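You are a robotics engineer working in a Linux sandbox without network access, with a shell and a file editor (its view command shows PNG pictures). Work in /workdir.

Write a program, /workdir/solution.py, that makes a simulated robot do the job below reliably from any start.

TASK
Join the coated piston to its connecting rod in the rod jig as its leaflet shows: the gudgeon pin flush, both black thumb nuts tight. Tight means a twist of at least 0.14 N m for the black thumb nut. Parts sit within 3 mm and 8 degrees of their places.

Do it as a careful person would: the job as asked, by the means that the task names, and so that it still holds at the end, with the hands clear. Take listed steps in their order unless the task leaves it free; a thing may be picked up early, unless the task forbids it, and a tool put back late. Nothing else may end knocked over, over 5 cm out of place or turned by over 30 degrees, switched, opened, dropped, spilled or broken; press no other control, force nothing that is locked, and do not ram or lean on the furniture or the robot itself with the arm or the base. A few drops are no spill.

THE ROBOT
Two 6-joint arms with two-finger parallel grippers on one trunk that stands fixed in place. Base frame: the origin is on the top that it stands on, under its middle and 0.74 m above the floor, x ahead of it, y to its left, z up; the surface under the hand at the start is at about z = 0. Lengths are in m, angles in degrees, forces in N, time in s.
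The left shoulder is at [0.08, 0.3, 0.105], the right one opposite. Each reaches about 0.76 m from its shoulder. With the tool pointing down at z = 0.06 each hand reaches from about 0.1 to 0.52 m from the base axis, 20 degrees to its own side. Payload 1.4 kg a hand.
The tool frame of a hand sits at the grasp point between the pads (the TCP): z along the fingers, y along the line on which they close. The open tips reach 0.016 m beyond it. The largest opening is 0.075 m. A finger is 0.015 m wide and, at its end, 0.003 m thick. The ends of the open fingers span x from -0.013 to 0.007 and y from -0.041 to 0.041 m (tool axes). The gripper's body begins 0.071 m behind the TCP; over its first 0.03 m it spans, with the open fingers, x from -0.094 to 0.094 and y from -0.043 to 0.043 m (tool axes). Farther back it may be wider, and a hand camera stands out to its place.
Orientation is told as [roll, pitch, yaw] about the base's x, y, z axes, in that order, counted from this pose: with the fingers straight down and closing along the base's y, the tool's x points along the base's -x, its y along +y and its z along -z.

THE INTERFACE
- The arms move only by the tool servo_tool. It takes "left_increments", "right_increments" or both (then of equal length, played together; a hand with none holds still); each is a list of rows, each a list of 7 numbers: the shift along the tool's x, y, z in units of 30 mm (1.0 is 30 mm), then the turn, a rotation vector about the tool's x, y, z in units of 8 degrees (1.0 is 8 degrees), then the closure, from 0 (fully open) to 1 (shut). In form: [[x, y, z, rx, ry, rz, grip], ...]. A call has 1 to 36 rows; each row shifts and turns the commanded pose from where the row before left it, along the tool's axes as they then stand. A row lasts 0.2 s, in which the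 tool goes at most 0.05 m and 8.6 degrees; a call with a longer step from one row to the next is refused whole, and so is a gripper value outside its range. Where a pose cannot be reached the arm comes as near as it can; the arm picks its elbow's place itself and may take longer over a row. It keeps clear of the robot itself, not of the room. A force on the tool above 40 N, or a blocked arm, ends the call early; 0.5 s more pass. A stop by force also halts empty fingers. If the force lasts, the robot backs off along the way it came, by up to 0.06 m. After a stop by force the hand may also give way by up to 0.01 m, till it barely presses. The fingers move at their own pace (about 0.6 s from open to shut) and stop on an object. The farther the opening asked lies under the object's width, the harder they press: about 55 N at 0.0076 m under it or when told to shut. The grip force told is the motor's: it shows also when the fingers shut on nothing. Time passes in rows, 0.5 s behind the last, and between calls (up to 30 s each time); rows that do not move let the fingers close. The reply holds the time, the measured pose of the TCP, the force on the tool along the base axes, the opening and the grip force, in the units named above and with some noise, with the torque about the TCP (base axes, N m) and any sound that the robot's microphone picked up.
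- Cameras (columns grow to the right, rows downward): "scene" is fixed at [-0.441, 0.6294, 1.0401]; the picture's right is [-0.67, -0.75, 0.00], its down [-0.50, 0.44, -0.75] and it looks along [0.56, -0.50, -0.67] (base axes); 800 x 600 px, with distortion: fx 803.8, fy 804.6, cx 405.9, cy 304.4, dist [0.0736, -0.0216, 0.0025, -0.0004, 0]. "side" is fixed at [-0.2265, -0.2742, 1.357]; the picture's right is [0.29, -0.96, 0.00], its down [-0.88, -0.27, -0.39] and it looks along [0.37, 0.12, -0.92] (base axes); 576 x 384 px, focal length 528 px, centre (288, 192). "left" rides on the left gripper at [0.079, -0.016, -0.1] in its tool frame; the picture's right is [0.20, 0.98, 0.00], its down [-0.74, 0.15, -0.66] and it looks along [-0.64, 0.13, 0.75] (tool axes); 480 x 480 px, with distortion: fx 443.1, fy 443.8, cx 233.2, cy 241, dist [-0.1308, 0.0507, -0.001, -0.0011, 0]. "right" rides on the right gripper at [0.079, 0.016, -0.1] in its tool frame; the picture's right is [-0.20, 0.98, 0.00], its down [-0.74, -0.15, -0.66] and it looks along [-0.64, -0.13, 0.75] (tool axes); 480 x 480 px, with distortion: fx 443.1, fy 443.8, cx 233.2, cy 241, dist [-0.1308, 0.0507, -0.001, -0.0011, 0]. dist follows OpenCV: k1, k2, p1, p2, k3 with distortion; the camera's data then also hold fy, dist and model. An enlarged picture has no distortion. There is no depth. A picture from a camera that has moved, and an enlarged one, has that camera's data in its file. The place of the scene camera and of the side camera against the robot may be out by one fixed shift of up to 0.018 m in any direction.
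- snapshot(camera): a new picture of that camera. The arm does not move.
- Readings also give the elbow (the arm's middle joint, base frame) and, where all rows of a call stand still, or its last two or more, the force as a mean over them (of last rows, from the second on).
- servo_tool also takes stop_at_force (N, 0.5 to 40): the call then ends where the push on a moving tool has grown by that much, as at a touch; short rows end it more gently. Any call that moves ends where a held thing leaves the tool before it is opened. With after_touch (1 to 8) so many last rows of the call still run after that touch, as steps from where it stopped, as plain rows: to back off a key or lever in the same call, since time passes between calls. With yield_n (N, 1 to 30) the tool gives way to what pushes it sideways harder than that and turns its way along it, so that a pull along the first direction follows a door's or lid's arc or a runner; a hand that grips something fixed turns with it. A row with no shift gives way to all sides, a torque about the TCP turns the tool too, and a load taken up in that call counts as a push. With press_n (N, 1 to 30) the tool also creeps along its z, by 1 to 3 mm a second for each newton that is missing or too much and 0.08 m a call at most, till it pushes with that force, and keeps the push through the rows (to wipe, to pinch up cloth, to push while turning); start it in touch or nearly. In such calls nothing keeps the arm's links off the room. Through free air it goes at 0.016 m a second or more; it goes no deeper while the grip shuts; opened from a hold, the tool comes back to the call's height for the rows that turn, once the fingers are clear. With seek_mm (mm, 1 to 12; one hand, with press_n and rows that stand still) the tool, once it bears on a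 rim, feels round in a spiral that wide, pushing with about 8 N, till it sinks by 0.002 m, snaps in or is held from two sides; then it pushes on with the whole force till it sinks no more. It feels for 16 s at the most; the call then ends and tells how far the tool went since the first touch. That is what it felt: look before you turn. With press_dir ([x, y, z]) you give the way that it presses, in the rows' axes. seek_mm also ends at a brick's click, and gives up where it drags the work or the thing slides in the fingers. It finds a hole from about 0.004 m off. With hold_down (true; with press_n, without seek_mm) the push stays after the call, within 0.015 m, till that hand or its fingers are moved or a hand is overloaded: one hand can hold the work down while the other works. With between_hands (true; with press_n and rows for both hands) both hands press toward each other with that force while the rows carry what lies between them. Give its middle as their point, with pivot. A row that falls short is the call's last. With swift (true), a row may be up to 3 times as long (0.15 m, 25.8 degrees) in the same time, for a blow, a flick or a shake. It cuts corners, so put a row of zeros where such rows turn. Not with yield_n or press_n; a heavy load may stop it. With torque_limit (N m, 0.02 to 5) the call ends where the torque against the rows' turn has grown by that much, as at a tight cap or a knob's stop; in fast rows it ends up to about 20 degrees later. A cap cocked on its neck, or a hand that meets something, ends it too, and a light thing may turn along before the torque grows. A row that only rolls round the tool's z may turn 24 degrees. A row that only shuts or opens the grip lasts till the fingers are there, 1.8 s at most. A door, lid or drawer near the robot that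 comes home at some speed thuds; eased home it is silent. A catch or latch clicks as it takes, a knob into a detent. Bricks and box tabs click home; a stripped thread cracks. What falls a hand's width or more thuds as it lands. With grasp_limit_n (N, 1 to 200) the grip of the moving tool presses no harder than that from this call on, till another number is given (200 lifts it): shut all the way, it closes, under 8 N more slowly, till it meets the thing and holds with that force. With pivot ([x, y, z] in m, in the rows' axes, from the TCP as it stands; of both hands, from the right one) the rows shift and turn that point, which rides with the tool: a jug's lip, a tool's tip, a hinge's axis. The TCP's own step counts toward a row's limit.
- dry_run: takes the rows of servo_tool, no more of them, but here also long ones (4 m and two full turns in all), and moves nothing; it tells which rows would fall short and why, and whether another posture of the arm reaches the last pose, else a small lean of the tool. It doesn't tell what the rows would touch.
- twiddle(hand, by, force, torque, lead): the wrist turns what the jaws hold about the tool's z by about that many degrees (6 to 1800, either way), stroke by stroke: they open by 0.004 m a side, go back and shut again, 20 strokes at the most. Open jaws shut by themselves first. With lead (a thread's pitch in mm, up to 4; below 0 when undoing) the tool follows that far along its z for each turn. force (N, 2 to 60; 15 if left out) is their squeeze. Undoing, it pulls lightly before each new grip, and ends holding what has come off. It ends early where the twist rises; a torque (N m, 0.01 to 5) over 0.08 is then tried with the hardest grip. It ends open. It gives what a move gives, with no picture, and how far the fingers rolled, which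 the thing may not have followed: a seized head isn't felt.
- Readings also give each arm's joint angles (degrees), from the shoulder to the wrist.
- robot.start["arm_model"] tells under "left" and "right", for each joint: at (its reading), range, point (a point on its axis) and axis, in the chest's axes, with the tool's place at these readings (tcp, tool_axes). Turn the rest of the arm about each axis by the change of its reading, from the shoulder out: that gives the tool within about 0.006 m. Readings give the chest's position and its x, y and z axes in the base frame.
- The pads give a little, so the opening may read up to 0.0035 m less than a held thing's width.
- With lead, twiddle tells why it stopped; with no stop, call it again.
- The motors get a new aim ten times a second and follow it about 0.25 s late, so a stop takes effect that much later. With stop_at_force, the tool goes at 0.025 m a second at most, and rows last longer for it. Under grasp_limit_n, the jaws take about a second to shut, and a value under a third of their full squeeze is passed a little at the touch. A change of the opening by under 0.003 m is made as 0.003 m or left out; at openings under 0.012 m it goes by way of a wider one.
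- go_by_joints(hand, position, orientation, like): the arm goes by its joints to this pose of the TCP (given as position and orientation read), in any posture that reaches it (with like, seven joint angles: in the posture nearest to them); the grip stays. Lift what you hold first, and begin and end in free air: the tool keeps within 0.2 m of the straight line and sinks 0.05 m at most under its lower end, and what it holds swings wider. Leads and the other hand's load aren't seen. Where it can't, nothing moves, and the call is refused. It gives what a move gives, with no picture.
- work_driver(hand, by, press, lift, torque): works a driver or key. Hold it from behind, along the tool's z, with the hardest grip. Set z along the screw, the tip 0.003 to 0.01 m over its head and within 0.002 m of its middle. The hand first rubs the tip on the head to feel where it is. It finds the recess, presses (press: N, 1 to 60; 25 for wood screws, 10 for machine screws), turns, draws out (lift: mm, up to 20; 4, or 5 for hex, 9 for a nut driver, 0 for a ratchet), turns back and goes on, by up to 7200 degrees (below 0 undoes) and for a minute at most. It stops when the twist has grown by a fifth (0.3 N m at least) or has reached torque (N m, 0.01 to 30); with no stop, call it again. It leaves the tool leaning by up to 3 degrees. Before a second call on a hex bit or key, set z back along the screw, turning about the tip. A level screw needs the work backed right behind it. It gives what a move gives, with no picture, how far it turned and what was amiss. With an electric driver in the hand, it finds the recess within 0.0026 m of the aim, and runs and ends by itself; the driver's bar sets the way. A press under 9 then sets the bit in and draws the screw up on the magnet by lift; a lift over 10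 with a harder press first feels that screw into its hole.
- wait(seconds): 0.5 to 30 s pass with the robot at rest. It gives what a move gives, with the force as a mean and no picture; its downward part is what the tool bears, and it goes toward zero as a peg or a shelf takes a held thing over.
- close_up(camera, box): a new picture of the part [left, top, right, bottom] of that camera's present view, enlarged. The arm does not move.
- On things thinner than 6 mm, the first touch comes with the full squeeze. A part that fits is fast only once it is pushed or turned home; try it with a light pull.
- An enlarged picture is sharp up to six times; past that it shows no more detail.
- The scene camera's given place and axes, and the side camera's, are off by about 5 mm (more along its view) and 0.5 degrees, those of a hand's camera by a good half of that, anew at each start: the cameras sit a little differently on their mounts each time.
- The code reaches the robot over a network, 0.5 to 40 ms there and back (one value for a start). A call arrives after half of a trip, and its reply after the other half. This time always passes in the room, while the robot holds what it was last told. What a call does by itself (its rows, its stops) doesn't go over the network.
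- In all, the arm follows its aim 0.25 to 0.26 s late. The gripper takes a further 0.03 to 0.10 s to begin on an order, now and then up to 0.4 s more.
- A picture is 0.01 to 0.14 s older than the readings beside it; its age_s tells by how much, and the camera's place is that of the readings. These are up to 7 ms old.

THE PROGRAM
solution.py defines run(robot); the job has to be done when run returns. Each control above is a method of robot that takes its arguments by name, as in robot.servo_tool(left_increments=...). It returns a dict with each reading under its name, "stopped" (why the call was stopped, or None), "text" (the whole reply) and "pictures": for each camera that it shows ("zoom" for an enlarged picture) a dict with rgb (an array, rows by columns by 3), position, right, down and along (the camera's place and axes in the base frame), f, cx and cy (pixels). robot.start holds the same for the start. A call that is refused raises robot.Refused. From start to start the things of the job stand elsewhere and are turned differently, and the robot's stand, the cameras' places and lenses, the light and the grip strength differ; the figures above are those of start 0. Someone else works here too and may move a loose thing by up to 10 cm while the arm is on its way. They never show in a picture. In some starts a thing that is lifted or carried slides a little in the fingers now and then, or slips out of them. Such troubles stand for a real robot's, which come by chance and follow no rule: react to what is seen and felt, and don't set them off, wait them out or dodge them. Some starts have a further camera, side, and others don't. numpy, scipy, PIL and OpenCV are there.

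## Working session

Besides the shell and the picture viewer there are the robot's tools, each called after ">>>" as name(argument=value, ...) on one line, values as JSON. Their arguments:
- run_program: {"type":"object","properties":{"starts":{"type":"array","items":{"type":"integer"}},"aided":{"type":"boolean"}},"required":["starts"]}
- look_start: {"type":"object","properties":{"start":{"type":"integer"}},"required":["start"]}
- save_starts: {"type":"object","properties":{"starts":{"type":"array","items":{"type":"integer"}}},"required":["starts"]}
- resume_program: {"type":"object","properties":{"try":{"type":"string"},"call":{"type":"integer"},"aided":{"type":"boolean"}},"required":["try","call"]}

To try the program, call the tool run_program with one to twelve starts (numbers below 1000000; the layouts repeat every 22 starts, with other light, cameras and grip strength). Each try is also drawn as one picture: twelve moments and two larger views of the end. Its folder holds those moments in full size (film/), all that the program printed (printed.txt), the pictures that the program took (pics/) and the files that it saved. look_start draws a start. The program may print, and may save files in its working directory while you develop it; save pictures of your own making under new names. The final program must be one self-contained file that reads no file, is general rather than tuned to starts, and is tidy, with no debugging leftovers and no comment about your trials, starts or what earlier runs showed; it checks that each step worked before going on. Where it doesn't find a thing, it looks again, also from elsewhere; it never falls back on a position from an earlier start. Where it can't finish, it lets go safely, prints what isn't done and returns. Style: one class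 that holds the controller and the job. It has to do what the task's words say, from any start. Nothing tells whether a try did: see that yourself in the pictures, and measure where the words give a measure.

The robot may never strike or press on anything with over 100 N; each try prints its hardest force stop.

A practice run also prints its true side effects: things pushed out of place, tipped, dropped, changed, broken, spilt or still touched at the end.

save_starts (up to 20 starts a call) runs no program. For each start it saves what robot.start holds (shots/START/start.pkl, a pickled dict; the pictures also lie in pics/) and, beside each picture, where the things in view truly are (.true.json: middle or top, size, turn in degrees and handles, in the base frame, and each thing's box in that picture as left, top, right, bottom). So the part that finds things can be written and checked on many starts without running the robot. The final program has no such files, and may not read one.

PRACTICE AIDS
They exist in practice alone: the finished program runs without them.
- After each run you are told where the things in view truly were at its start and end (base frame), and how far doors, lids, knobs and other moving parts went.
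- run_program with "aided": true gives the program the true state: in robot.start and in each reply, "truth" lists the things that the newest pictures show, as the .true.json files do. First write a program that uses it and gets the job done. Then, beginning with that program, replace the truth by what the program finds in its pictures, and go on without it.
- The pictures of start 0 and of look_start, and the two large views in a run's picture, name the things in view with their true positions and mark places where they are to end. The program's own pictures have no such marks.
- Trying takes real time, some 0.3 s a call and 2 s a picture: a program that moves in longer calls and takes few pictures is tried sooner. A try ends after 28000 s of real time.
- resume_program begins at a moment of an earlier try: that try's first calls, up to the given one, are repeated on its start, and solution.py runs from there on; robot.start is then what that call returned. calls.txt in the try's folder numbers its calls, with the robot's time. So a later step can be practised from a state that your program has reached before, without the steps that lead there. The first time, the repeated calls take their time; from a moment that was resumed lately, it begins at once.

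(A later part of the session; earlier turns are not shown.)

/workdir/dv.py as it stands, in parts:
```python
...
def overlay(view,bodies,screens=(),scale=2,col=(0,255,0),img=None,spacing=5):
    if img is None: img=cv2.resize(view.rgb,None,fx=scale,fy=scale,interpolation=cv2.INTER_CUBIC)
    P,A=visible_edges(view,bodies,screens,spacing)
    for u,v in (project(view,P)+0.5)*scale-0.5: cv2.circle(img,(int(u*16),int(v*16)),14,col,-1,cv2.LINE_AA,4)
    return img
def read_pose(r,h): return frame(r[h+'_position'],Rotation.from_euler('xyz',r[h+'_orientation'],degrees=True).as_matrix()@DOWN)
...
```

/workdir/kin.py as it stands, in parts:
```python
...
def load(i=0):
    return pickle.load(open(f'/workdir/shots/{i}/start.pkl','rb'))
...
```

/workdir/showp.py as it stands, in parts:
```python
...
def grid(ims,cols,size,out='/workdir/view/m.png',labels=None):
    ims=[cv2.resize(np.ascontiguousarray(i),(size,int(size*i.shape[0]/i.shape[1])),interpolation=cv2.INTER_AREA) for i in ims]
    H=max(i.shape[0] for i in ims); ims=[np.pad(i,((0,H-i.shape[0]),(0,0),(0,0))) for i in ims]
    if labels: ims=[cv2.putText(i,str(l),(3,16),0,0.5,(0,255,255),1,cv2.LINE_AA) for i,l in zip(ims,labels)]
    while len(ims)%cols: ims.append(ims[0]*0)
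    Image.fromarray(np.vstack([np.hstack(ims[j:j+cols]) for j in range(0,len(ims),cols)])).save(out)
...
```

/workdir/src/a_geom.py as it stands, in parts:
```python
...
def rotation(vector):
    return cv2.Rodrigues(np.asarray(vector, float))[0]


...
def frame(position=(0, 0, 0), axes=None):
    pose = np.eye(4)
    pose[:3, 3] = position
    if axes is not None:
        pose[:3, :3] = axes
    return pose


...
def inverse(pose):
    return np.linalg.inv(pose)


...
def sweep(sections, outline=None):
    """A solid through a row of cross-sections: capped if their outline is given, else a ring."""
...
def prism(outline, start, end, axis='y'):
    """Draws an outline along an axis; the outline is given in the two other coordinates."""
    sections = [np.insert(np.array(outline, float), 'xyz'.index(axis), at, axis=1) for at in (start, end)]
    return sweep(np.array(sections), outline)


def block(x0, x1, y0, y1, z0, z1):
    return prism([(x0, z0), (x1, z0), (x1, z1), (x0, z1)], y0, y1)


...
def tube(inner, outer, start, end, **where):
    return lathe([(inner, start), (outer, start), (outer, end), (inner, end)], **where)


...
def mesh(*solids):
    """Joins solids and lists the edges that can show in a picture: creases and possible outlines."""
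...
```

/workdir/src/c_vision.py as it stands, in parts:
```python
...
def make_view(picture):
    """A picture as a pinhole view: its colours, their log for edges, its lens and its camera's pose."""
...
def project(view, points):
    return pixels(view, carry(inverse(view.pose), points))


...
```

```bash
cd /workdir; cat dv.py dev0.py parts_p.py t2.py t3.py showp.py mont.py solution.py kin.py
```

```text
import pickle,glob,sys,time
for _f in sorted(glob.glob('/workdir/src/[a-c]_*.py')): exec(compile(open(_f).read(),_f,'exec'))
np.set_printoptions(precision=3,suppress=True,linewidth=180)
from showp import grid
def pics(run): return pickle.load(open(glob.glob(f'/workdir/runs/{run:03d}_*/pics.pkl')[0],'rb'))
def overlay(view,bodies,screens=(),scale=2,col=(0,255,0),img=None,spacing=5):
    if img is None: img=cv2.resize(view.rgb,None,fx=scale,fy=scale,interpolation=cv2.INTER_CUBIC)
    P,A=visible_edges(view,bodies,screens,spacing)
    for u,v in (project(view,P)+0.5)*scale-0.5: cv2.circle(img,(int(u*16),int(v*16)),14,col,-1,cv2.LINE_AA,4)
    return img
def read_pose(r,h): return frame(r[h+'_position'],Rotation.from_euler('xyz',r[h+'_orientation'],degrees=True).as_matrix()@DOWN)
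def ticks(img,step=40):
    img=img.copy()
    for k in range(0,img.shape[0],step):
        for j in range(0,img.shape[1],step): cv2.circle(img,(j,k),1,(0,255,255),-1)
    return img
def shape_fit(build,params,groups,poses,free,reaches=(10,6,4,3,3),spread=(.01,.01,.01,.1,.1,.1),psig=3.0,verbose=True):
    """groups: list of lists of views sharing one pose. build(params)->mesh"""
    params=dict(params); p0=dict(params); poses=[p.copy() for p in poses]; n=len(free); G=len(groups); init=[p.copy() for p in poses]
    for reach in reaches:
        cache={}
        O=[];S=[];Js=[]
        for g,(views,T) in enumerate(zip(groups,poses)):
            for v in views:
                key=getattr(v,'key',())
                if key not in cache:
                    m=build(params,*key); cache[key]=m,[(build({**params,k:params[k]+0.01},*key).points-m.points)/0.01 for k in free]
                m,dm=cache[key]
                s=edge_samples(v,m,T,4,front_triangles(v,[(m,T)]+v.screens))
                if not len(s.points): continue
                P=carry(T,s.points); spots,nrm=edge_pixels(v,P,s.along@T[:3,:3].T)
                o,st=nearby_edges(v,spots,nrm,reach); Jp=edge_jacobian(v,T,P,nrm)
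                J=np.zeros((len(P),n+6*G)); J[:,n+6*g:n+6*g+6]=Jp
                for k,d in enumerate(dm): J[:,k]=np.sum(Jp[:,:3]*(d[s.edges[:,0]]*(1-s.share)+d[s.edges[:,1]]*s.share),axis=1)
                O.append(o);S.append(st);Js.append(J)
        O,S,J=map(np.concatenate,(O,S,Js))
        pri=np.diag(1/np.r_[[psig]*n,np.tile(spread,G)]**2); x0=np.r_[[params[k]-p0[k] for k in free],np.concatenate([pose_twist(inverse(a)@b) for a,b in zip(init,poses)])]
        step=np.zeros(J.shape[1])
        for w in np.geomspace(reach*.7,max(reach*.3,1.0),6):
            gaps,wt=match_edges(O,S,J@step,w); W=J.T*wt/max(2,w)**2; H=W@J+pri
            step+=np.linalg.solve(H,W@gaps-pri@(x0+step))
        for k,s_ in zip(free,step): params[k]+=s_
        poses=[T@twist_pose(step[n+6*g:n+6*g+6]) for g,T in enumerate(poses)]
    sd=np.sqrt(np.diag(np.linalg.inv(H)))
    if verbose: print('score %.2f'%wt.mean(),' '.join('%s=%.2f(%.2f)'%(k,params[k],sd[i]) for i,k in enumerate(free)))
    return params,poses
def tri(views,uvs):
    A=np.zeros((3,3));b=np.zeros(3)
    for v,uv in zip(views,uvs):
        d=unit(v.pose[:3,:3]@np.r_[(np.array(uv)-v.centre)/v.focal,1]); M=np.eye(3)-np.outer(d,d); A+=M;b+=M@v.pose[:3,3]
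    return np.linalg.solve(A,b)
def handview(p):
    v=make_view(p['pic']); h=p['hand']; r=p['read']; v.tool=read_pose(r,h); v.screens=hand_bodies(v.tool,r[h+'_grip_width']); return v
def grouped(P,tag):
    G={}
    for i,p in enumerate(P):
        if p['tag']==tag: G.setdefault((p['hand'],p['read']['time_s']),[]).append(handview(p))
    return list(G.values())
def init_pose(views,m,T,yaws=(0,),reach=50,spread=(.01,.01,.01,.07,.07,.07)):
    best=None; v=views[0]
    for y in yaws:
        Y=T@turned(EZ,y) if np.ndim(y)==0 else T@y
        sh,sc=best_shift(v,[(m,Y)],[],reach)
        Y=sideways(v,carry(Y,m.middle),sh)@Y
        if len(yaws)>1 and best is not None and sc<0.6*best[2]: continue
        f=fit(views[:1],[(m,Y)],[],Y@frame(m.middle),np.array(spread),(14,8,4))
        if best is None or f.score>best[0]: best=(f.score,f.move@Y,sc)
    return best[1]
import os; os.path.exists('/workdir/view/m.png') and __name__=='dv' and os.getcwd()=='/workdir' and os.remove('/workdir/view/m.png')
import numpy as np, pickle, time, os
from scipy.spatial.transform import Rotation as Rot
np.set_printoptions(precision=4,suppress=True,linewidth=200)
DOWN=np.diag([-1.,1,-1])
def pose(p,rpy):
    T=np.eye(4);T[:3,:3]=Rot.from_euler('xyz',rpy,degrees=True).as_matrix()@DOWN;T[:3,3]=p;return T
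def rpy(T): return Rot.from_matrix(T[:3,:3]@DOWN).as_euler('xyz',degrees=True)
class Dev:
    def __init__(s,robot):
        s.r=robot; s.last=robot.start; s.log=[]; s.grip={'left':0,'right':0}
        s.cmd={h:s.meas(h) for h in('left','right')}
    def meas(s,h): return pose(s.last[h+'_position'],s.last[h+'_orientation'])
    def take(s,r,tag=''):
        if 'left_position' in r: s.last=r
        s.log.append((tag,{k:v for k,v in r.items() if k!='pictures'}))
        return r
    def rows(s,h,T,step=0.025,ang=7):
        A=s.cmd[h]; d=T[:3,3]-A[:3,3]; w=Rot.from_matrix(A[:3,:3].T@T[:3,:3]).as_rotvec()
        n=int(max(1,np.ceil(np.linalg.norm(d)/step),np.ceil(np.degrees(np.linalg.norm(w))/ang)))
        R=A[:3,:3];out=[]
        for i in range(n):
            out.append([*(R.T@d/n/0.03),*(np.degrees(w)/n/8),s.grip[h]]); R=R@Rot.from_rotvec(w/n).as_matrix()
        return [[float(x) for x in o] for o in out]
    def move(s,h,T,hold=1,step=0.025,**kw):
        rows=s.rows(h,T,step)+[[0,0,0,0,0,0,s.grip[h]]]*hold
        r=s.take(s.r.servo_tool(**{h+'_increments':rows},**kw),'move'); s.cmd[h]=T.copy()
        M=s.meas(h)
        print(h,'to',T[:3,3],rpy(T).round(1),'err mm',(M[:3,3]-T[:3,3])*1000,np.degrees(Rot.from_matrix(M[:3,:3]@T[:3,:3].T).as_rotvec()).round(1),'F',r[h+'_force'],'q',r[h+'_joint angles'],r['stopped'],[k for k in r if 'reach' in k],list(r['pictures']))
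        return r
    def snap(s,c): return s.take(s.r.snapshot(camera=c),'snap')
    def zoom(s,c,box): return s.take(s.r.close_up(camera=c,box=[int(b) for b in box]),'zoom')
    def save(s): pickle.dump(s.log,open('log.pkl','wb'))
import sys; sys.path.insert(0,'/workdir')
from camu import Cam
from kin import Arm
class Dev2(Dev):
    def __init__(s,robot):
        super().__init__(robot); s.pics=[]; s.arm={h:Arm(robot.start,h) for h in('left','right')}
    def ok(s,h,T):
        q,e=s.arm[h].ik(T); L=s.arm[h].lim
        return e<1e-4 and np.all(q>L[:,0]+0.03) and np.all(q<L[:,1]-0.03)
    def shot(s,h,tag,P=None,half=80):
        if P is None or not hasattr(s,'lastcam') or s.lastcam[0]!=s.last['time_s']:
            r=s.snap(h); p=r['pictures'][h]; s.lastcam=(s.last['time_s'],Cam(p))
            s.pics.append(dict(tag=tag,hand=h,zoom=False,pic=p,read={k:v for k,v in s.last.items() if k!='pictures'}))
        if P is not None:
            u,v=np.clip(s.lastcam[1].proj(np.array(P,float))[0],half,479-half)
            r=s.zoom(h,[u-half,v-half,u+half,v+half])
            s.pics.append(dict(tag=tag,hand=h,zoom=True,box=[int(b) for b in [u-half,v-half,u+half,v+half]],pic=r['pictures']['zoom'],read={k:v for k,v in s.last.items() if k!='pictures'}))
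    def via(s,h,T,z=0.14):
        A=s.cmd[h].copy(); B=T.copy(); A[2,3]=max(z,A[2,3]); B[2,3]=max(z,B[2,3])
        for X in (A,B): 
            rows=s.rows(h,X); s.take(s.r.servo_tool(**{h+'_increments':rows})); s.cmd[h]=X.copy()
        return s.move(h,T,hold=2)
    def save(s):
        super().save(); pickle.dump(s.pics,open('pics.pkl','wb'))
class Dev3(Dev2):
    def jump(s,h,T):
        q,e=s.arm[h].ik(T); q=np.degrees(q); like=[q[0],q[1],0,*q[2:]]
        t=s.last['time_s']
        try: r=s.take(s.r.go_by_joints(hand=h,position=[float(x) for x in T[:3,3]],orientation=[float(x) for x in rpy(T)],like=[float(x) for x in like]),'jump')
        except s.r.Refused as ex: print('refused',T[:3,3],rpy(T).round(),ex); return False
        s.cmd[h]=T.copy(); M=s.meas(h)
        print('jump %.1fs'%(r['time_s']-t),T[:3,3].round(3),rpy(T).round(),'err',((M[:3,3]-T[:3,3])*1000).round(1),np.degrees(Rot.from_matrix(M[:3,:3]@T[:3,:3].T).as_rotvec()).round(1),r['stopped'],extra(r))
        return True
    def via(s,h,T,z=0.14):
        A=s.cmd[h].copy(); B=T.copy(); A[2,3]=max(z,A[2,3]); B[2,3]=max(z,B[2,3])
        return s.jump(h,A) and s.jump(h,B) and s.jump(h,T)
def extra(r): return [l for l in r['text'].split('\n') if not l.startswith(('left_','right_','chest','time','taken')) and 'joints allow' not in l]
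class Dev4(Dev3):
    def rest(s,h,n=3): s.take(s.r.servo_tool(**{h+'_increments':[[0,0,0,0,0,0,s.grip[h]]]*n}))
    def goto(s,h,T,z=0.14):
        A=s.cmd[h].copy(); B=T.copy(); A[2,3]=max(z,A[2,3]); B[2,3]=max(z,B[2,3])
        for X in (A,B):
            for k in range(8):
                if s.ok(h,X): break
                X[2,3]-=0.01
            s.jump(h,X)
        ok=s.jump(h,T); s.rest(h); return ok
def aim(P,yaw,tilt,off):
    T=pose([0,0,0],[0,tilt,yaw]); T[:3,3]=np.array(P)-T[:3,:3]@np.array(off); return T
from dv import *
def b_rod(p):
    g=Record(**p); S=[tube(g.si,g.so,-g.sw,g.sw,axis='y'),tube(g.bi,g.bo,-g.bw,g.bw,axis='y',at=(0,0,g.L),arc=(180,360))]
    z0,z1=8,g.L-g.bi-1
    S.append(prism([(-g.w0+1,z0),(g.w0-1,z0),(g.w1-1,z1),(-g.w1+1,z1)],-g.web,g.web))
    for a in(1,-1):
        S+=[block(a*g.k0,a*g.k1,-g.kw,g.kw,g.L-g.kh,g.L-.05),tube(0,g.tr,g.L-1,g.L+g.th,at=(a*g.tx,0,0),sides=16),
            prism([(a*g.w0,z0),(a*g.w1,z1+2),(a*(g.w1-g.fl),z1+2),(a*(g.w0-g.fl),z0)],-g.fw,g.fw)]
    return mesh(*S)
p_rod=dict(si=8,so=11,sw=9,bi=16,bo=21,bw=8,L=66,w0=7,w1=13,web=2,k0=18,k1=36,kw=8,kh=18,tr=2.5,th=30,tx=26,fl=2.5,fw=6)
def b_cap(p):
    g=Record(**p); S=[tube(g.bi,g.bo,-g.bw,g.bw,axis='y',arc=(0,180))]
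    for a in(1,-1): S+=[block(a*g.k0,a*g.k1,-g.kw,g.kw,0.05,g.kh),tube(0,g.hr,1,g.kh+.05,at=(a*g.tx,0,0),sides=16)]
    return mesh(*S)
p_cap=dict(bi=16,bo=21,bw=8,k0=18,k1=36,kw=8,kh=14,hr=3,tx=26)
def b_shell(p):
    g=Record(**p); return mesh(lathe([(g.ri,-g.w),(g.rf,-g.w),(g.rf,-g.wi),(g.ro,-g.wi),(g.ro,g.wi),(g.rf,g.wi),(g.rf,g.w),(g.ri,g.w)],axis='y',arc=(180+g.a,360-g.a)))
p_shell=dict(ri=13,ro=15.5,rf=19,w=11,wi=8.7,a=0)
def b_spool(p):
    g=Record(**p); return mesh(lathe([(0,-g.w),(g.rf,-g.w),(g.rf,-g.wi),(g.ro,-g.wi),(g.ro,g.wi),(g.rf,g.wi),(g.rf,g.w),(0,g.w)],axis='y'))
p_spool=dict(ro=13,rf=16,w=16,wi=12)
def b_nut(p):
    g=Record(**p); return mesh(lathe([(g.ri,0),(g.rn,0),(g.rn,g.hn),(g.ro,g.hn),(g.ro,g.h-g.c),(g.ro-g.c,g.h),(g.ri,g.h)]))
p_nut=dict(ri=2.8,rn=5.5,hn=7,ro=10,h=19,c=0.8)
def b_pin(p):
    g=Record(**p); return mesh(tube(g.ri,g.ro,-g.w,g.w,axis='y'))
p_pin=dict(ri=4,ro=7,w=24)
def b_cup(p):
    g=Record(**p); return mesh(lathe([(0,0),(g.ro,0),(g.ro,g.h),(g.ri,g.h),(g.ri,g.f),(0,g.f)],sides=48))
p_cup=dict(ro=29,ri=26.3,h=15,f=3)
def b_piston(p):
    g=Record(**p); S=[lathe([(0,0),(g.ro,0),(g.ro,g.h),(g.ri,g.h),(g.ri,8),(0,8)],sides=48)]
    for a in(1,-1):
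        S+=[block(-g.bx,g.bx,a*g.by,a*(g.ri-2),8,g.bh),tube(0,g.br,a*(g.by-.05),a*(g.ro),axis='y',at=(0,0,g.bz))]
    return mesh(*S)
p_piston=dict(ro=25,ri=22.5,h=46,bx=12,by=10,bh=41,br=7.5,bz=26)
B=dict(rod=b_rod,cap=b_cap,shell=b_shell,spool=b_spool,nut=b_nut,pin=b_pin,cup=b_cup,piston=b_piston)
PP=dict(rod=p_rod,cap=p_cap,shell=p_shell,spool=p_spool,nut=p_nut,pin=p_pin,cup=p_cup,piston=p_piston)
from dv import *
p=dict(L=75,W=60,t=8,ri=29,ro=33,rh=4,x0=35,x1=47,py=13,top=105,lx=29,ly=9,lz=85,lt=105,lc=100,lyc=11,sx=63,sy=48,sr=5,sh=3)
def build(p):
    g=Record(**p); S=[block(-g.L,g.L,-g.W,g.W,0,g.t),tube(g.ri,g.ro,g.t,g.t+g.rh,sides=48)]
    for a in(1,-1):
        S.append(block(a*g.x0,a*g.x1,-g.py,g.py,g.t,g.top))
        for b in(1,-1):
            S.append(prism([(b*g.ly,g.lz),(b*g.py,g.lz),(b*g.py,g.lt),(b*g.lyc,g.lt),(b*g.ly,g.lc)],a*g.lx,a*g.x0,'x'))
            S.append(tube(2,g.sr,g.t,g.t+g.sh,at=(a*g.sx,b*g.sy,0),sides=16))
    return mesh(*S)
G=grouped(pics(7),'jig'); m=build(p)
poses=[init_pose(g,m,frame([0.283,-0.055,0])) for g in G]
p,poses=shape_fit(build,p,[g[:1] for g in G],poses,[k for k in p if k!='L'],reaches=(14,10,8,6,4,3),psig=5)
p,poses=shape_fit(build,p,G,poses,[k for k in p if k!='L'],reaches=(14,10,8,6,4,3,3))
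for T in poses: print(pose_twist(T)*[1e3,1e3,1e3,57.3,57.3,57.3])
m=build(p)
grid([overlay(G[a][b],[(m,poses[a])]) for a,b in[(0,0),(2,0),(5,0),(0,2),(2,3),(5,1)]],3,600)
pickle.dump((p,poses),open('jig.pkl','wb'))
from parts_p import *
P6,P7=pics(6),pics(7)
lie=turned(EY,90)@turned(EZ,90)
Y=lambda R,n=24:[inverse(R)@turned(EZ,a)@R for a in np.arange(n)*360/n]
I=np.eye(4)
sets=dict(rod=[(P7,'rod',[0.305,0.205,0.009],lie,[inverse(lie)@turned(EZ,a)@lie for a in range(-40,30,5)])],
 cap=[(P6,'cap',[0.469,-0.1725,0],I,Y(I,36)[:18]),(P7,'cap',[0.411,0.025,0],I,Y(I,36)[:18])],
 shell=[(P6,'shellA',[0.152,-0.027,0.019],I,Y(I)[:12]),(P6,'shellB',[0.42,-0.245,0],turned(EX,180),Y(turned(EX,180))[:12])],
 spool=[(P6,'spool',[0.31,-0.23,0.017],I,[y@turned(EX,t) for y in Y(I)[:12] for t in(-15,15)])],nut=[(P6,'nut',[0.231,-0.178,0],I,[I])],pin=[(P7,'pin',[0.336,-0.247,0.007],I,Y(I)[:12])],
 cup=[(P6,'cup',[0.303,0.072,0],I,[I])],piston=[(P6,'piston',[0.16,0.13,0],I,Y(I)[:12]),(P7,'piston',[0.10,0.075,0],I,Y(I)[:12])])
out={};ims=[]
for name in sys.argv[1:] or sets:
    p=PP[name]; m=B[name](p); G=[];poses=[]
    for P,tag,pos,R,ys in sets[name]:
        for g in grouped(P,tag):
            G.append(g); poses.append(init_pose(g,m,frame(pos)@R,ys,60,(.005,.005,.005,.05,.05,.05)))
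    p,poses=shape_fit(B[name],p,[g[:1] for g in G],poses,list(p),reaches=(10,8,6,4,3),spread=(.005,.005,.005,.08,.08,.08),verbose=False)
    print(name,end=' '); p,poses=shape_fit(B[name],p,G,poses,list(p),reaches=(16,12,8,6,4,3,3),spread=(.005,.005,.005,.08,.08,.08))
    out[name]=p; m=B[name](p)
    for k in np.linspace(0,len(G)-1,2).astype(int): ims.append(overlay(G[k][1],[(m,poses[k])],spacing=7))
grid(ims,4,440); pickle.dump(out,open('parts.pkl','wb'))
import pickle,numpy as np,cv2,sys
from PIL import Image
def grid(ims,cols,size,out='/workdir/view/m.png',labels=None):
    ims=[cv2.resize(np.ascontiguousarray(i),(size,int(size*i.shape[0]/i.shape[1])),interpolation=cv2.INTER_AREA) for i in ims]
    H=max(i.shape[0] for i in ims); ims=[np.pad(i,((0,H-i.shape[0]),(0,0),(0,0))) for i in ims]
    if labels: ims=[cv2.putText(i,str(l),(3,16),0,0.5,(0,255,255),1,cv2.LINE_AA) for i,l in zip(ims,labels)]
    while len(ims)%cols: ims.append(ims[0]*0)
    Image.fromarray(np.vstack([np.hstack(ims[j:j+cols]) for j in range(0,len(ims),cols)])).save(out)
if __name__=='__main__':
    P=pickle.load(open(f'/workdir/runs/{sys.argv[1]}/pics.pkl','rb'))
    if len(sys.argv)==2: print([(i,p['tag'][:4],'Z' if p['zoom'] else '') for i,p in enumerate(P)])
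    else:
        ids=[int(a) for a in sys.argv[4:]]; grid([P[i]['pic']['rgb'] for i in ids],int(sys.argv[2]),int(sys.argv[3]),labels=ids)
import sys,glob
from PIL import Image, ImageDraw
def mont(files,out,cols=3,size=None):
    ims=[Image.open(f).convert('RGB') for f in files]
    if size: ims=[i.resize((size,int(i.height*size/i.width)),Image.LANCZOS) for i in ims]
    w=max(i.width for i in ims);h=max(i.height for i in ims)
    W=Image.new('RGB',(w*min(cols,len(ims)),h*((len(ims)+cols-1)//cols)))
    for n,(i,f) in enumerate(zip(ims,files)):
        ImageDraw.Draw(i).text((3,3),f.split('/')[-1],fill=(0,255,255)); W.paste(i,((n%cols)*w,(n//cols)*h))
    W.save(out)
if __name__=='__main__':
    mont(sys.argv[3:],'/workdir/view/m.png',int(sys.argv[1]),int(sys.argv[2]) or None)
exec(open('/workdir/dev0.py').read())
def run(robot):
    import io,contextlib
    with contextlib.redirect_stdout(io.StringIO()): work(robot)
def work(robot):
    d=Dev4(robot); h='right'   # start 7
    J=np.array([0.295,-0.045,0.0]); a=d.arm[h]; rec=[]; rng=np.random.default_rng(1)
    T=aim(J+[0,0,0.05],80,0,[-0.01,0,0.095]); d.goto(h,T,0.15)
    q0,_=a.ik(T); sg=np.array([1,1,-1,1,1,1]); band=np.array([.55,1.3,.9,.8,.8,.8])
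    def play(qs,tag,pic=True):
        rows=[]
        for q in qs:
            X=a.fk(q0+np.radians(q)); rows+=d.rows(h,X,0.049,8); d.cmd[h]=X
        r=d.take(robot.servo_tool(right_increments=rows)); qm,_=a.ik(d.meas(h),q0)
        if pic: d.shot(h,'jig')
        rec.append(dict(tag=tag,qs=np.array(qs),qm=np.degrees(qm-q0),pic=len(d.pics)-1 if pic else None,F=r['right_force'],M=r['right_moment']))
    for n in (1,4):
        for k in range(10):
            t=rng.uniform(-.4,.4,6); back=t-sg*(band+.6); end=t+sg*band*.7
            play([back,back]+[back+(end-back)*(i+1)/n for i in range(n)],'re%d'%n)
    for s in (1,-1):
        for amp in (0.8,1.0,1.1,1.2,1.3,1.4,1.5,1.6,1.8,2.0,1.4,1.4):
            c=rec[-1]['qm']; play([c+s*sg*band*amp,c],'pulse%.1f'%(s*amp))
    c=rec[-1]['qm']
    for k in range(6):
        t=c+rng.uniform(-.5,.5,6); play([t+band*amp*(-1)**i for i,amp in enumerate([2.2,2,1.8,1.6,1.5,1.4,1.3,1.2,1.1,1,.9,.8,.6,0])],'dither')
    pickle.dump(rec,open('rec.pkl','wb')); d.save()
import numpy as np, pickle
from scipy.spatial.transform import Rotation as Rot
def load(i=0):
    return pickle.load(open(f'/workdir/shots/{i}/start.pkl','rb'))
IDX=[0,1,3,4,5,6]
class Arm:
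    def __init__(s,start,hand):
        m=start['arm_model'][hand]; c=np.array([0,0,0.105])
        s.q0=np.radians(np.array(m['at'])[IDX]); s.lim=np.radians(np.array(m['range'])[IDX])
        s.pt=np.array(m['point'])[IDX]+c; s.ax=np.array(m['axis'])[IDX]; s.ax/=np.linalg.norm(s.ax,axis=1)[:,None]
        s.T0=np.eye(4); s.T0[:3,:3]=Rot.from_matrix(np.array(m['tool_axes']).T).as_matrix(); s.T0[:3,3]=np.array(m['tcp'])+c
    def fk(s,q,jac=False):
        T=np.eye(4); P=[];A=[]
        for i in range(6):
            P.append(T[:3,:3]@s.pt[i]+T[:3,3]);A.append(T[:3,:3]@s.ax[i])
            R=Rot.from_rotvec(s.ax[i]*(q[i]-s.q0[i])).as_matrix()
            E=np.eye(4);E[:3,:3]=R;E[:3,3]=s.pt[i]-R@s.pt[i]; T=T@E
        T=T@s.T0
        if jac:
            P=np.array(P);A=np.array(A)
            return T,np.vstack([np.cross(A,T[:3,3]-P).T,A.T]),P
        return T
    def ik(s,T,q=None):
        q=s.q0.copy() if q is None else q.copy()
        for it in range(60):
            F,J,_=s.fk(q,True)
            e=np.r_[T[:3,3]-F[:3,3],Rot.from_matrix(T[:3,:3]@F[:3,:3].T).as_rotvec()]
            if np.linalg.norm(e)<1e-6:break
            d=np.linalg.solve(J.T@J+1e-5*np.eye(6),J.T@e); d*=min(1,0.4/np.abs(d).max()); q+=d
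        return q,np.linalg.norm(e)
if __name__=='__main__':
    np.set_printoptions(precision=3,suppress=True,linewidth=200)
    a=Arm(load(),'right')
    print(a.fk(np.radians([0,0,90,0,90,0]),True))
    print(a.fk(np.radians([-16.5,28.9,64.1,87.2,89.8,-14.8])))
    for r in [0.05,0.1,0.15,0.2,0.25,0.3,0.35,0.4,0.45,0.5,0.55]:
        out=[]
        for z in [0.01,0.05,0.1,0.125,0.15,0.175,0.2]:
            T=np.diag([-1.,1,-1,1]);T[:3,3]=[0.06+r,-0.3,z]
            q,e=a.ik(T); out.append('%4.0f,%4.0f,%4.0f%s'%(*np.degrees(q[1:4]),'!' if e>1e-4 else ' '))
        print(r,' | '.join(out))
```

View /workdir/start0/pics/000_scene.png

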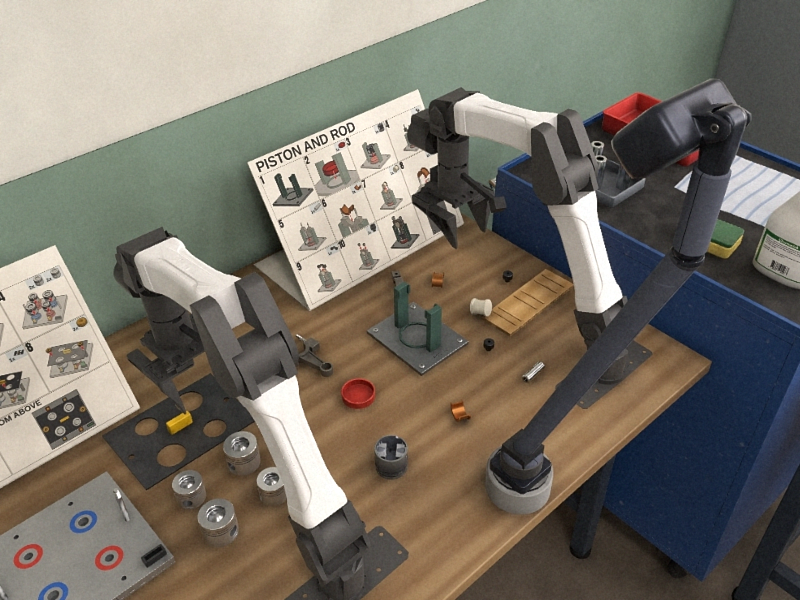

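```bash
cd /workdir; ls runs; for r in runs/*; do echo $r $(ls $r/pics | wc -l) $(ls $r | tr '\n' ' '); done; ls view pics | head -50
```

```text
001_start0
003_start0
004_start0
005_start0
006_start0
007_start7
008_start7
009_start7
runs/001_start0 8 pics
runs/003_start0 30 calls.txt film film.png pics printed.txt solution.py
runs/004_start0 20 calls.txt film film.png log.pkl pics printed.txt solution.py
runs/005_start0 140 calls.txt film film.png log.pkl pics pics.pkl printed.txt solution.py
runs/006_start0 100 calls.txt film film.png log.pkl pics pics.pkl printed.txt solution.py
runs/007_start7 156 calls.txt film film.png log.pkl pics pics.pkl printed.txt solution.py
runs/008_start7 98 calls.txt film film.png log.pkl pics pics.pkl printed.txt rec.pkl solution.py
runs/009_start7 108 calls.txt film film.png log.pkl pics pics.pkl printed.txt rec.pkl solution.py
pics:

view:
a.png
b.png
m.png
ortho0.png
ortho1.png
scenes0.png
scenes1.png
scenes2.png
scenes3.png
sides0.png
sides1.png
```

```bash
cd /workdir; ls runs/003_start0/pics runs/004_start0/pics | grep png; cat runs/003_start0/calls.txt | head -30
```

```text
000_left.png
000_right.png
000_scene.png
000_side.png
002_scene.png
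003_zoom.png
004_zoom.png
005_zoom.png
006_zoom.png
007_zoom.png
008_zoom.png
009_zoom.png
010_zoom.png
011_zoom.png
012_zoom.png
000_left.png
000_right.png
000_scene.png
000_side.png
009_right.png
012_right.png
014_right.png
016_right.png
019_right.png
021_right.png
1 1.1 s servo_tool
2 1.1 s snapshot
3 1.2 s close_up
4 1.2 s close_up
5 1.2 s close_up
6 1.3 s close_up
7 1.3 s close_up
8 1.3 s close_up
9 1.3 s close_up
10 1.4 s close_up
11 1.4 s close_up
12 1.4 s close_up
```

```bash
cd /workdir; python mont.py 2 640 runs/003_start0/pics/00[3456]_zoom.png
```

```text
(no output)
```

View /workdir/view/m.png

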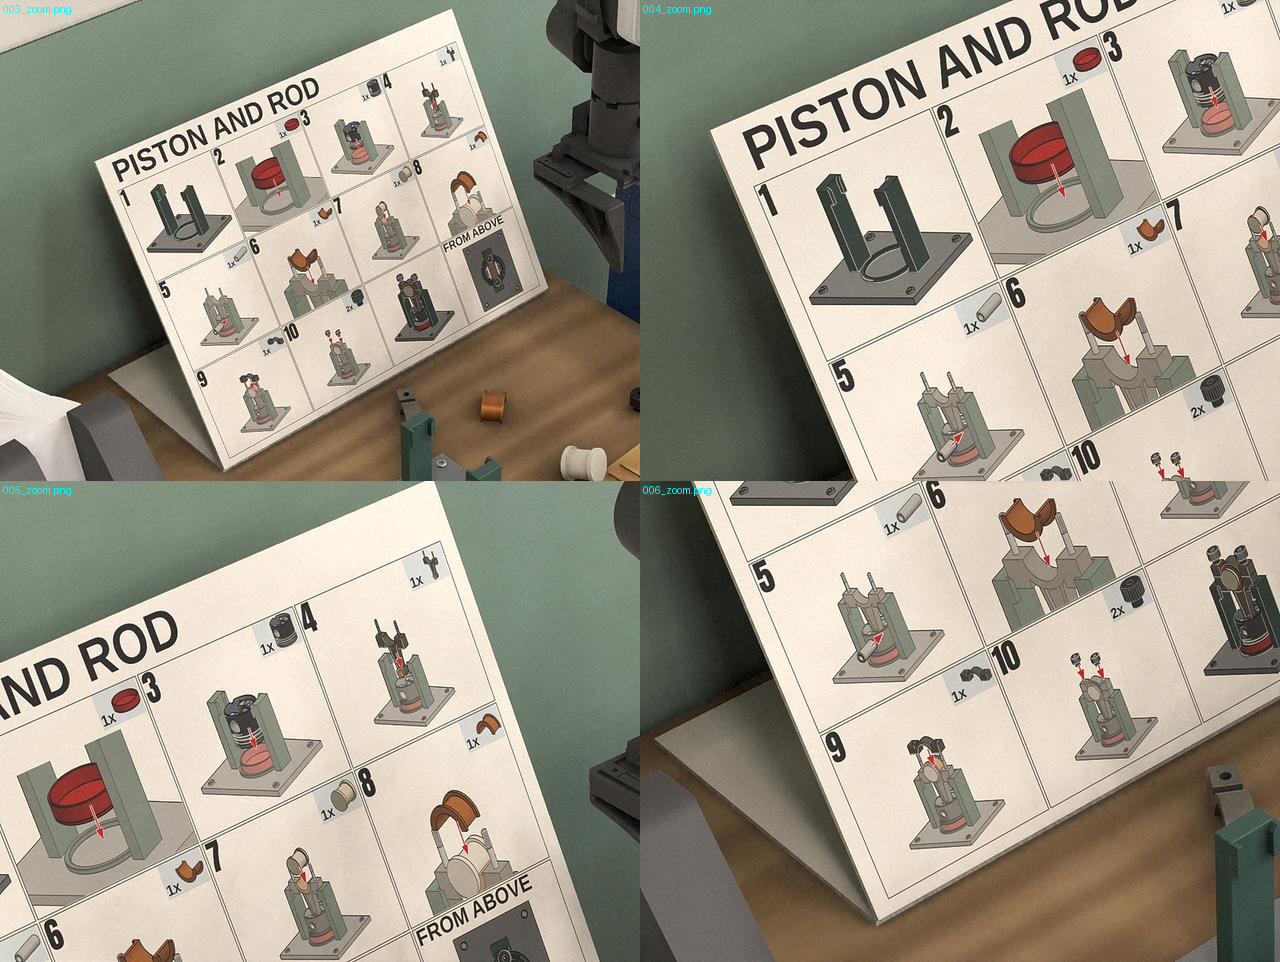

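```bash
cd /workdir; cat > src/b_arm.py <<'EOF'


# ---------------------------------------------------------------- the arms

HANDS = ('left', 'right')
ARM_BASE = {'left': np.array([0.06, 0.3, 0]), 'right': np.array([0.06, -0.3, 0])}
SHOULDER, UPPER_ARM, FOREARM, WRIST = np.array([[20, 0, 105], [0, 0, 264], [245, 0, 60], [74, 0, 0]]) * MM
FLANGE_TO_TOOL = frame((166.3 * MM, 0, -44 * MM), rotation(90 * DEG * EY))
JOINT_AXES = (2, 1, 1, 1, 2, 0)
JOINT_LOW = np.array([-147, -87, -87, -88, -87, -117]) * DEG
JOINT_HIGH = np.array([147, 117, 84, 88, 87, 117]) * DEG


def link_frames(hand, joints):
    """The frames of the six links and of the tool, for any array of joint angles."""
    joints = np.asarray(joints)
    pose, frames = frame(ARM_BASE[hand]), []
    for k, origin in enumerate((np.zeros(3), SHOULDER, UPPER_ARM, FOREARM, WRIST, np.zeros(3))):
        step = np.tile(frame(origin), joints.shape[:-1] + (1, 1))
        a, b = (JOINT_AXES[k] + 1) % 3, (JOINT_AXES[k] + 2) % 3
        step[..., a, a] = step[..., b, b] = np.cos(joints[..., k])
        step[..., b, a] = np.sin(joints[..., k])
        step[..., a, b] = -step[..., b, a]
        pose = pose @ step
        frames.append(pose)
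    return frames + [pose @ FLANGE_TO_TOOL]


def forward(hand, joints):
    return link_frames(hand, joints)[-1]


def backward(hand, tools):
    """The joint angles, elbow up, for any array of tool poses; not numbers where out of reach."""
    flange = tools @ inverse(FLANGE_TO_TOOL)
    x, y, z = np.moveaxis(flange[..., :3, 3] - ARM_BASE[hand], -1, 0)
    turn = np.arctan2(y, x)
    cos, sin = np.cos(turn)[..., None], np.sin(turn)[..., None]
    ahead = cos * flange[..., 0, :3] + sin * flange[..., 1, :3]
    aside = cos * flange[..., 1, :3] - sin * flange[..., 0, :3]
    pitch = np.arctan2(-flange[..., 2, 0], ahead[..., 0])
    out = np.hypot(x, y) - SHOULDER[0] - WRIST[0] * np.cos(pitch)
    up = z - SHOULDER[2] + WRIST[0] * np.sin(pitch)
    upper, fore, span = UPPER_ARM[2], np.linalg.norm(FOREARM), np.hypot(out, up)
    with np.errstate(invalid='ignore'):
        shoulder = np.arctan2(out, up) - np.arccos((span ** 2 + upper ** 2 - fore ** 2) / (2 * span * upper))
    slope = np.arctan2(upper * np.cos(shoulder) - up, out - upper * np.sin(shoulder))
    slope += np.arctan2(FOREARM[2], FOREARM[0])
    return np.stack([turn, shoulder, slope - shoulder, pitch - slope, np.arcsin(np.clip(aside[..., 0], -1, 1)),
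                     np.arctan2(-aside[..., 2], aside[..., 1])], axis=-1)


def joint_margin(joints):
    """Degrees to the nearest end of a joint's range; a stretched elbow counts as one."""
    margins = np.minimum(joints - JOINT_LOW, JOINT_HIGH - joints) / DEG
    return np.nan_to_num(np.minimum(margins.min(-1), joints[..., 2] / DEG + 60), nan=-99)


def joint_effects(hand, joints, point):
    """How a point of the hand moves and turns for each joint: a column of six for each."""
    frames = link_frames(hand, joints)
    axes = np.array([frames[k][:3, JOINT_AXES[k]] for k in range(6)])
    return np.c_[np.cross(axes, point - np.array([each[:3, 3] for each in frames[:6]])), axes].T
EOF
cat > t6.py <<'EOF'
from dv import *
for run in (5,7,8):
    L=pickle.load(open(glob.glob(f'runs/{run:03d}_*/log.pkl')[0],'rb'))
    for h in HANDS:
        E=[];Q=[]
        for tag,r in L:
            if h+'_position' not in r: continue
            T=read_pose(r,h); q=backward(h,T); a=np.array(r[h+'_joint angles'])[[0,1,3,4,5,6]]
            s=1 if h=='right' else -1
            a=np.array([s*a[0],a[1],a[2]-90,a[3],s*(90-a[4]),s*a[5]])
            E.append(q/DEG-a); assert np.abs(forward(h,q)-T).max()<1e-9
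        E=np.array(E); print(run,h,len(E),E.mean(0),E.std(0))
s=pickle.load(open('shots/3/start.pkl','rb')); print(s.keys()); print(s['right_position'],s['right_orientation'],s['right_joint angles'])
for c,p in s['pictures'].items(): print(c,{k:v for k,v in p.items() if k!='rgb'})
EOF
python t6.py
```

```text
5 left 102 [ 0.028 -0.031  0.006  0.024 -0.008  0.026] [0.029 0.051 0.066 0.048 0.023 0.037]
5 right 102 [ 0.001  0.001 -0.016  0.014 -0.001 -0.004] [0.051 0.048 0.058 0.052 0.041 0.07 ]
7 left 128 [ 0.015  0.033 -0.025  0.04  -0.007  0.014] [0.029 0.044 0.036 0.047 0.039 0.034]
7 right 128 [-0.006  0.001 -0.013  0.012 -0.004  0.009] [0.039 0.048 0.055 0.049 0.035 0.044]
8 left 100 [ 0.021  0.06  -0.035  0.064 -0.009  0.022] [0.01  0.    0.009 0.008 0.    0.011]
8 right 100 [-0.006  0.011 -0.021  0.008  0.002 -0.003] [0.034 0.048 0.06  0.051 0.041 0.045]
dict_keys(['stopped', 'text', 'time_s', 'left_position', 'left_orientation', 'left_force', 'left_moment', 'left_grip_width', 'left_grasp_force', 'left_joint angles', 'left_elbow', 'right_position', 'right_orientation', 'right_force', 'right_moment', 'right_grip_width', 'right_grasp_force', 'right_joint angles', 'right_elbow', 'chest position', 'chest axes', 'pictures', 'arm_model'])
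[0.3976, -0.295, 0.1223] [0.6, 1.2, -0.4] [0.5, 25.9, 0.0, 73.6, 81.7, 89.4, 0.9]
scene {'position': array([-0.2  , -0.601,  0.771]), 'right': array([ 0.726, -0.688,  0.   ]), 'down': array([-0.437, -0.461, -0.773]), 'along': array([ 0.531,  0.561, -0.635]), 'f': 774.0, 'cx': 405.9, 'cy': 304.4, 'fy': 774.8, 'dist': array([ 0.074, -0.022,  0.003, -0.   ,  0.   ]), 'model': 'radial', 'age_s': 0.119}
right {'position': array([ 0.321, -0.28 ,  0.224]), 'right': array([0.211, 0.977, 0.005]), 'down': array([ 0.75 , -0.166,  0.64 ]), 'along': array([ 0.627, -0.132, -0.768]), 'f': 443.1, 'cx': 233.2, 'cy': 241.0, 'fy': 443.8, 'dist': array([-0.131,  0.051, -0.001, -0.001,  0.   ]), 'model': 'radial', 'age_s': 0.118}
left {'position': array([0.319, 0.28 , 0.217]), 'right': array([-0.205,  0.979, -0.01 ]), 'down': array([0.745, 0.163, 0.647]), 'along': array([ 0.635,  0.125, -0.762]), 'f': 443.1, 'cx': 233.2, 'cy': 241.0, 'fy': 443.8, 'dist': array([-0.131,  0.051, -0.001, -0.001,  0.   ]), 'model': 'radial', 'age_s': 0.116}
side {'position': array([0.079, 0.202, 1.06 ]), 'right': array([-0.821, -0.571,  0.   ]), 'down': array([-0.53 ,  0.762, -0.371]), 'along': array([ 0.212, -0.305, -0.928]), 'f': 527.5, 'cx': 288.0, 'cy': 192.0, 'age_s': 0.121}
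```

```bash
cd /workdir; cat > t7.py <<'EOF'
from dv import *
ims=[]
for i in (0,3,8,14):
    s=pickle.load(open(f'shots/{i}/start.pkl','rb')); v=make_view(s['pictures']['scene'])
    X,Y=np.meshgrid(np.linspace(.58,0,290),np.linspace(.35,-.55,450),indexing='ij')
    uv=project(v,np.stack([X,Y,0*X],-1)).astype(np.float32)
    im=cv2.remap(v.rgb,uv,None,cv2.INTER_LINEAR); t=np.log(cv2.GaussianBlur(im.astype(np.float32),(0,0),.7)+8)
    f=np.stack([t[...,0]-t[...,1],t[...,2]-t[...,1],t.mean(2)],-1)
    m=(f[...,0]>.15)&(f[...,1]<-.25); med=np.median(f[m],0); print(i,med,f[m].std(0))
    d=f-med
    ims+=[im,np.clip(np.stack([128+d[...,0]*350,128+d[...,2]*0,128+d[...,1]*200],-1),0,255).astype(np.uint8)]
grid(ims,2,560)
EOF
python t7.py
```

```text
0 [ 0.236 -0.322  4.625] [0.056 0.082 0.18 ]
3 [ 0.192 -0.275  4.464] [0.034 0.078 0.165]
8 [ 0.168 -0.267  4.696] [0.048 0.064 0.195]
14 [ 0.228 -0.32   4.459] [0.066 0.091 0.201]
```

View /workdir/view/m.png

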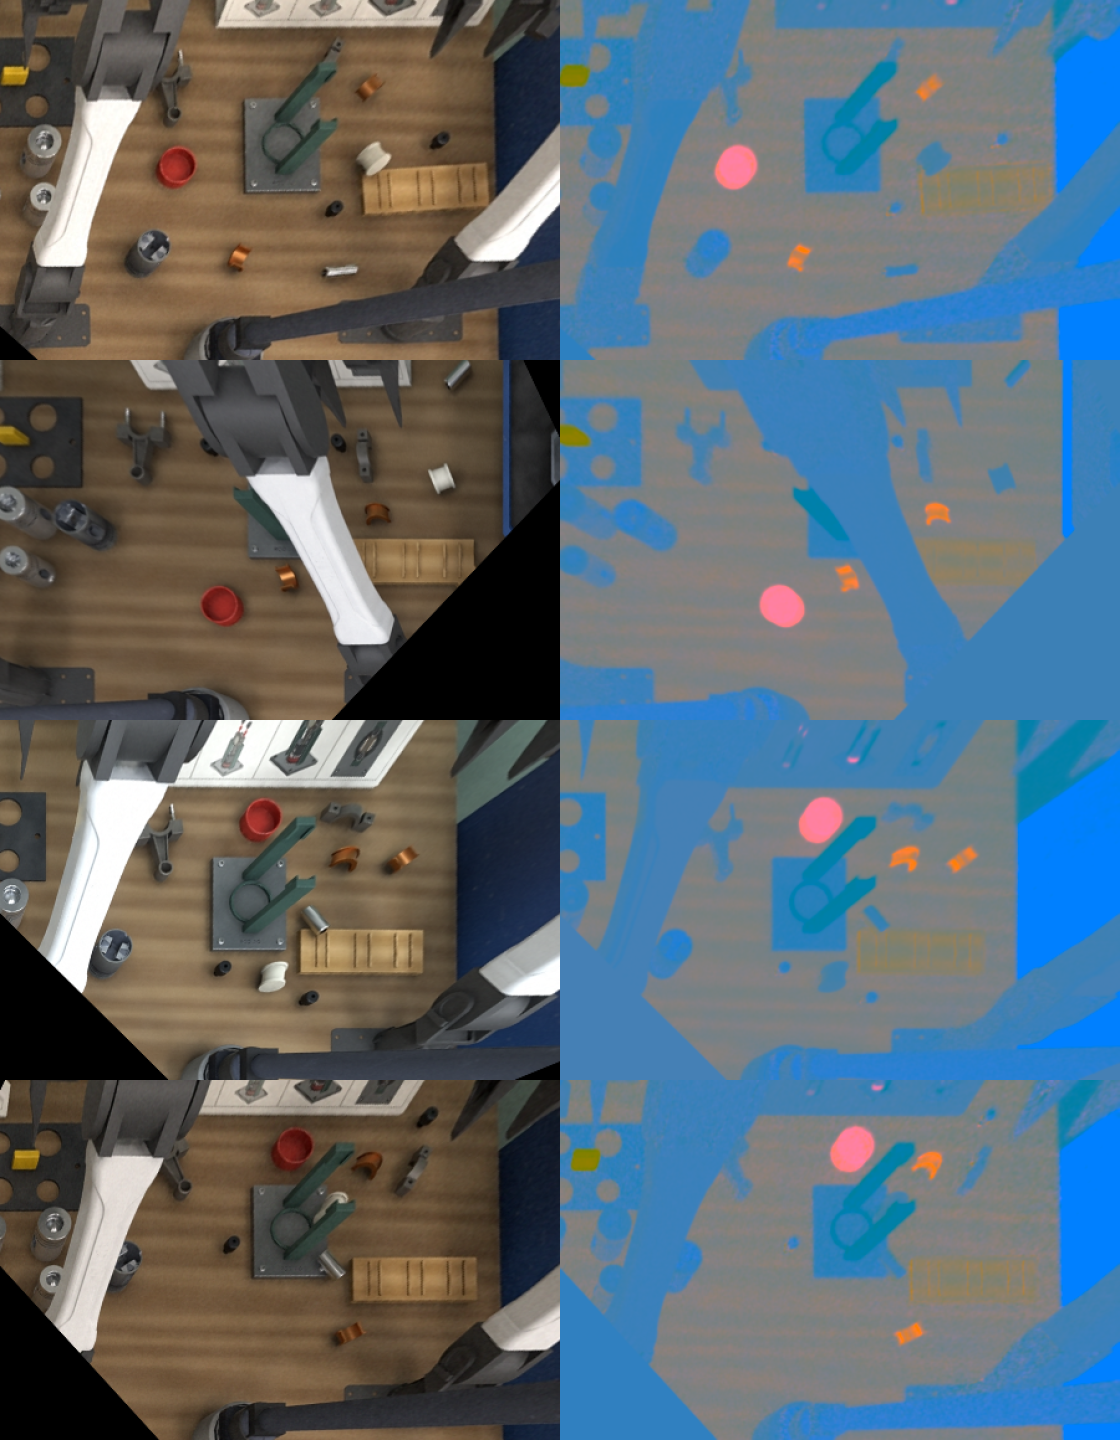

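```bash
cd /workdir; python -c "
import pickle; print(pickle.load(open('jig.pkl','rb'))[0]); 
for k,v in pickle.load(open('parts.pkl','rb')).items(): print(k,{a:round(b,2) for a,b in v.items()})" | sed 's/np.float64//g' | cut -c1-700
cat > src/b_models.py <<'EOF'


# z, back x, front x, inner y, outer y at the back, outer y at the front, in the tool's axes
FINGER = [(15.3, -6.4, 4.2, 0.0, 3.0, 3.0), (2.3, -20.1, 4.9, 0.5, 3.9, 4.9), (-12.9, -32.3, 5.6, 1.1, 5.5, 6.9),
          (-38.0, -52.5, 6.7, 2.0, 12.8, 16.0), (-56.8, -70.0, 7.6, 2.7, 23.8, 23.8),
          (-63.9, -88.0, 7.9, 2.9, 23.8, 23.8)]


def finger(side):
    sections = [[(back, side * inner, z), (front, side * inner, z), (front, side * front_y, z), (back, side * back_y, z)]
                for z, back, front, inner, back_y, front_y in FINGER]
    return mesh(sweep(np.array(sections), [(0, 0), (1, 0), (1, 1), (0, 1)]))


FINGERS = {side: finger(side) for side in (-1, 1)}
PALM = mesh(block(-94, 10, -42, 42, -84, -63), block(-94, -40, -25, 25, -102, -84))
CAMERA_BODY = {hand: mesh(block(68, 101, side * 16 - 15, side * 16 + 15, -122, -89), block(-15, 70, -12, 12, -130, -108))
               for hand, side in zip(HANDS, (-1, 1))}
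LINKS = [mesh(tube(0, 42, 0, 70, sides=12), block(-25, 55, -45, 45, 70, 140)),
         mesh(block(-30, 30, -42, 42, -30, 295)),
         mesh(prism([(-35, -30), (25, -35), (85, 35), (275, 35), (275, 88), (35, 88), (-35, 20)], -40, 40)),
         mesh(block(-30, 106, -33, 33, -33, 33), block(42, 106, -33, 33, 33, 85)),
         mesh(tube(0, 31, -30, 84, axis='x', sides=12))]


def hand_bodies(tool, opening):
    return [(FINGERS[side], tool @ frame((0, side * opening / 2, 0))) for side in (-1, 1)] + [(PALM, tool)]


def arm_bodies(hand, joints, opening):
    frames = link_frames(hand, joints)
    return list(zip(LINKS, frames)) + [(CAMERA_BODY[hand], frames[-1])] + hand_bodies(frames[-1], opening)
EOF
cat > t8.py <<'EOF'
from dv import *
ims=[]
for i,box in ((0,(90,60,690,600)),(3,(150,0,750,540))):
    s=pickle.load(open(f'shots/{i}/start.pkl','rb')); v=make_view(s['pictures']['scene'])
    B=sum((arm_bodies(h,backward(h,read_pose(s,h)),.075) for h in HANDS),[])
    B+=[(mesh(tube(0,50,0,60,sides=16),tube(0,22,60,700,sides=12)),np.eye(4))]
    im=overlay(v,B,spacing=3); ims.append(im[box[1]*2:box[3]*2,box[0]*2:box[2]*2])
grid(ims,2,800)
EOF
python t8.py
```

```text
{'L': 75, 'W': (59.53090295508761), 't': (12.169315276382761), 'ri': (29.78284176634547), 'ro': (34.26495136535583), 'rh': (2.9824040976421955), 'x0': (38.168853044255314), 'x1': (49.1687055858881), 'py': (13.388665047593372), 'top': (106.11375926550224), 'lx': (33.3552837820856), 'ly': (8.593831793691857), 'lz': (88.52726482918638), 'lt': (106.6663546758915), 'lc': (102.84901423313904), 'lyc': (10.850700598481966), 'sx': (63.338568393326696), 'sy': (48.2027719411484), 'sr': (4.953739191311585), 'sh': (1.810617662452045)}
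rod {'si': (8.32), 'so': (11.02), 'sw': (7.49), 'bi': (15.97), 'bo': (22.12), 'bw': (7.54), 'L': (71.19), 'w0': (6.38), 'w1': (12.26), 'web': (1.73), 'k0': (16.97), 'k1': (35.33), 'kw': (6.94), 'kh': (20.94), 'tr': (1.78), 'th': (28.61), 'tx': (26.77), 'fl': (0.01), 'fw': (5.48)}
cap {'bi': (16.06), 'bo': (21.24), 'bw': (7.54), 'k0': (19.53), 'k1': (35.29), 'kw': (7.42), 'kh': (14.92), 'hr': (2.91), 'tx': (26.76)}
shell {'ri': (12.79), 'ro': (15.3), 'rf': (18.21), 'w': (9.56), 'wi': (9.53), 'a': (-0.78)}
spool {'ro': (13.82), 'rf': (16.39), 'w': (15.56), 'wi': (11.42)}
nut {'ri': (2.93), 'rn': (5.2), 'hn': (6.88), 'ro': (9.49), 'h': (18.74), 'c': (0.01)}
pin {'ri': (3.98), 'ro': (5.84), 'w': (25.1)}
cup {'ro': (29.41), 'ri': (26.95), 'h': (13.61), 'f': (2.03)}
piston {'ro': (25.1), 'ri': (23.37), 'h': (45.25), 'bx': (12.39), 'by': (8.1), 'bh': (40.01), 'br': (8.24), 'bz': (29.13)}
```

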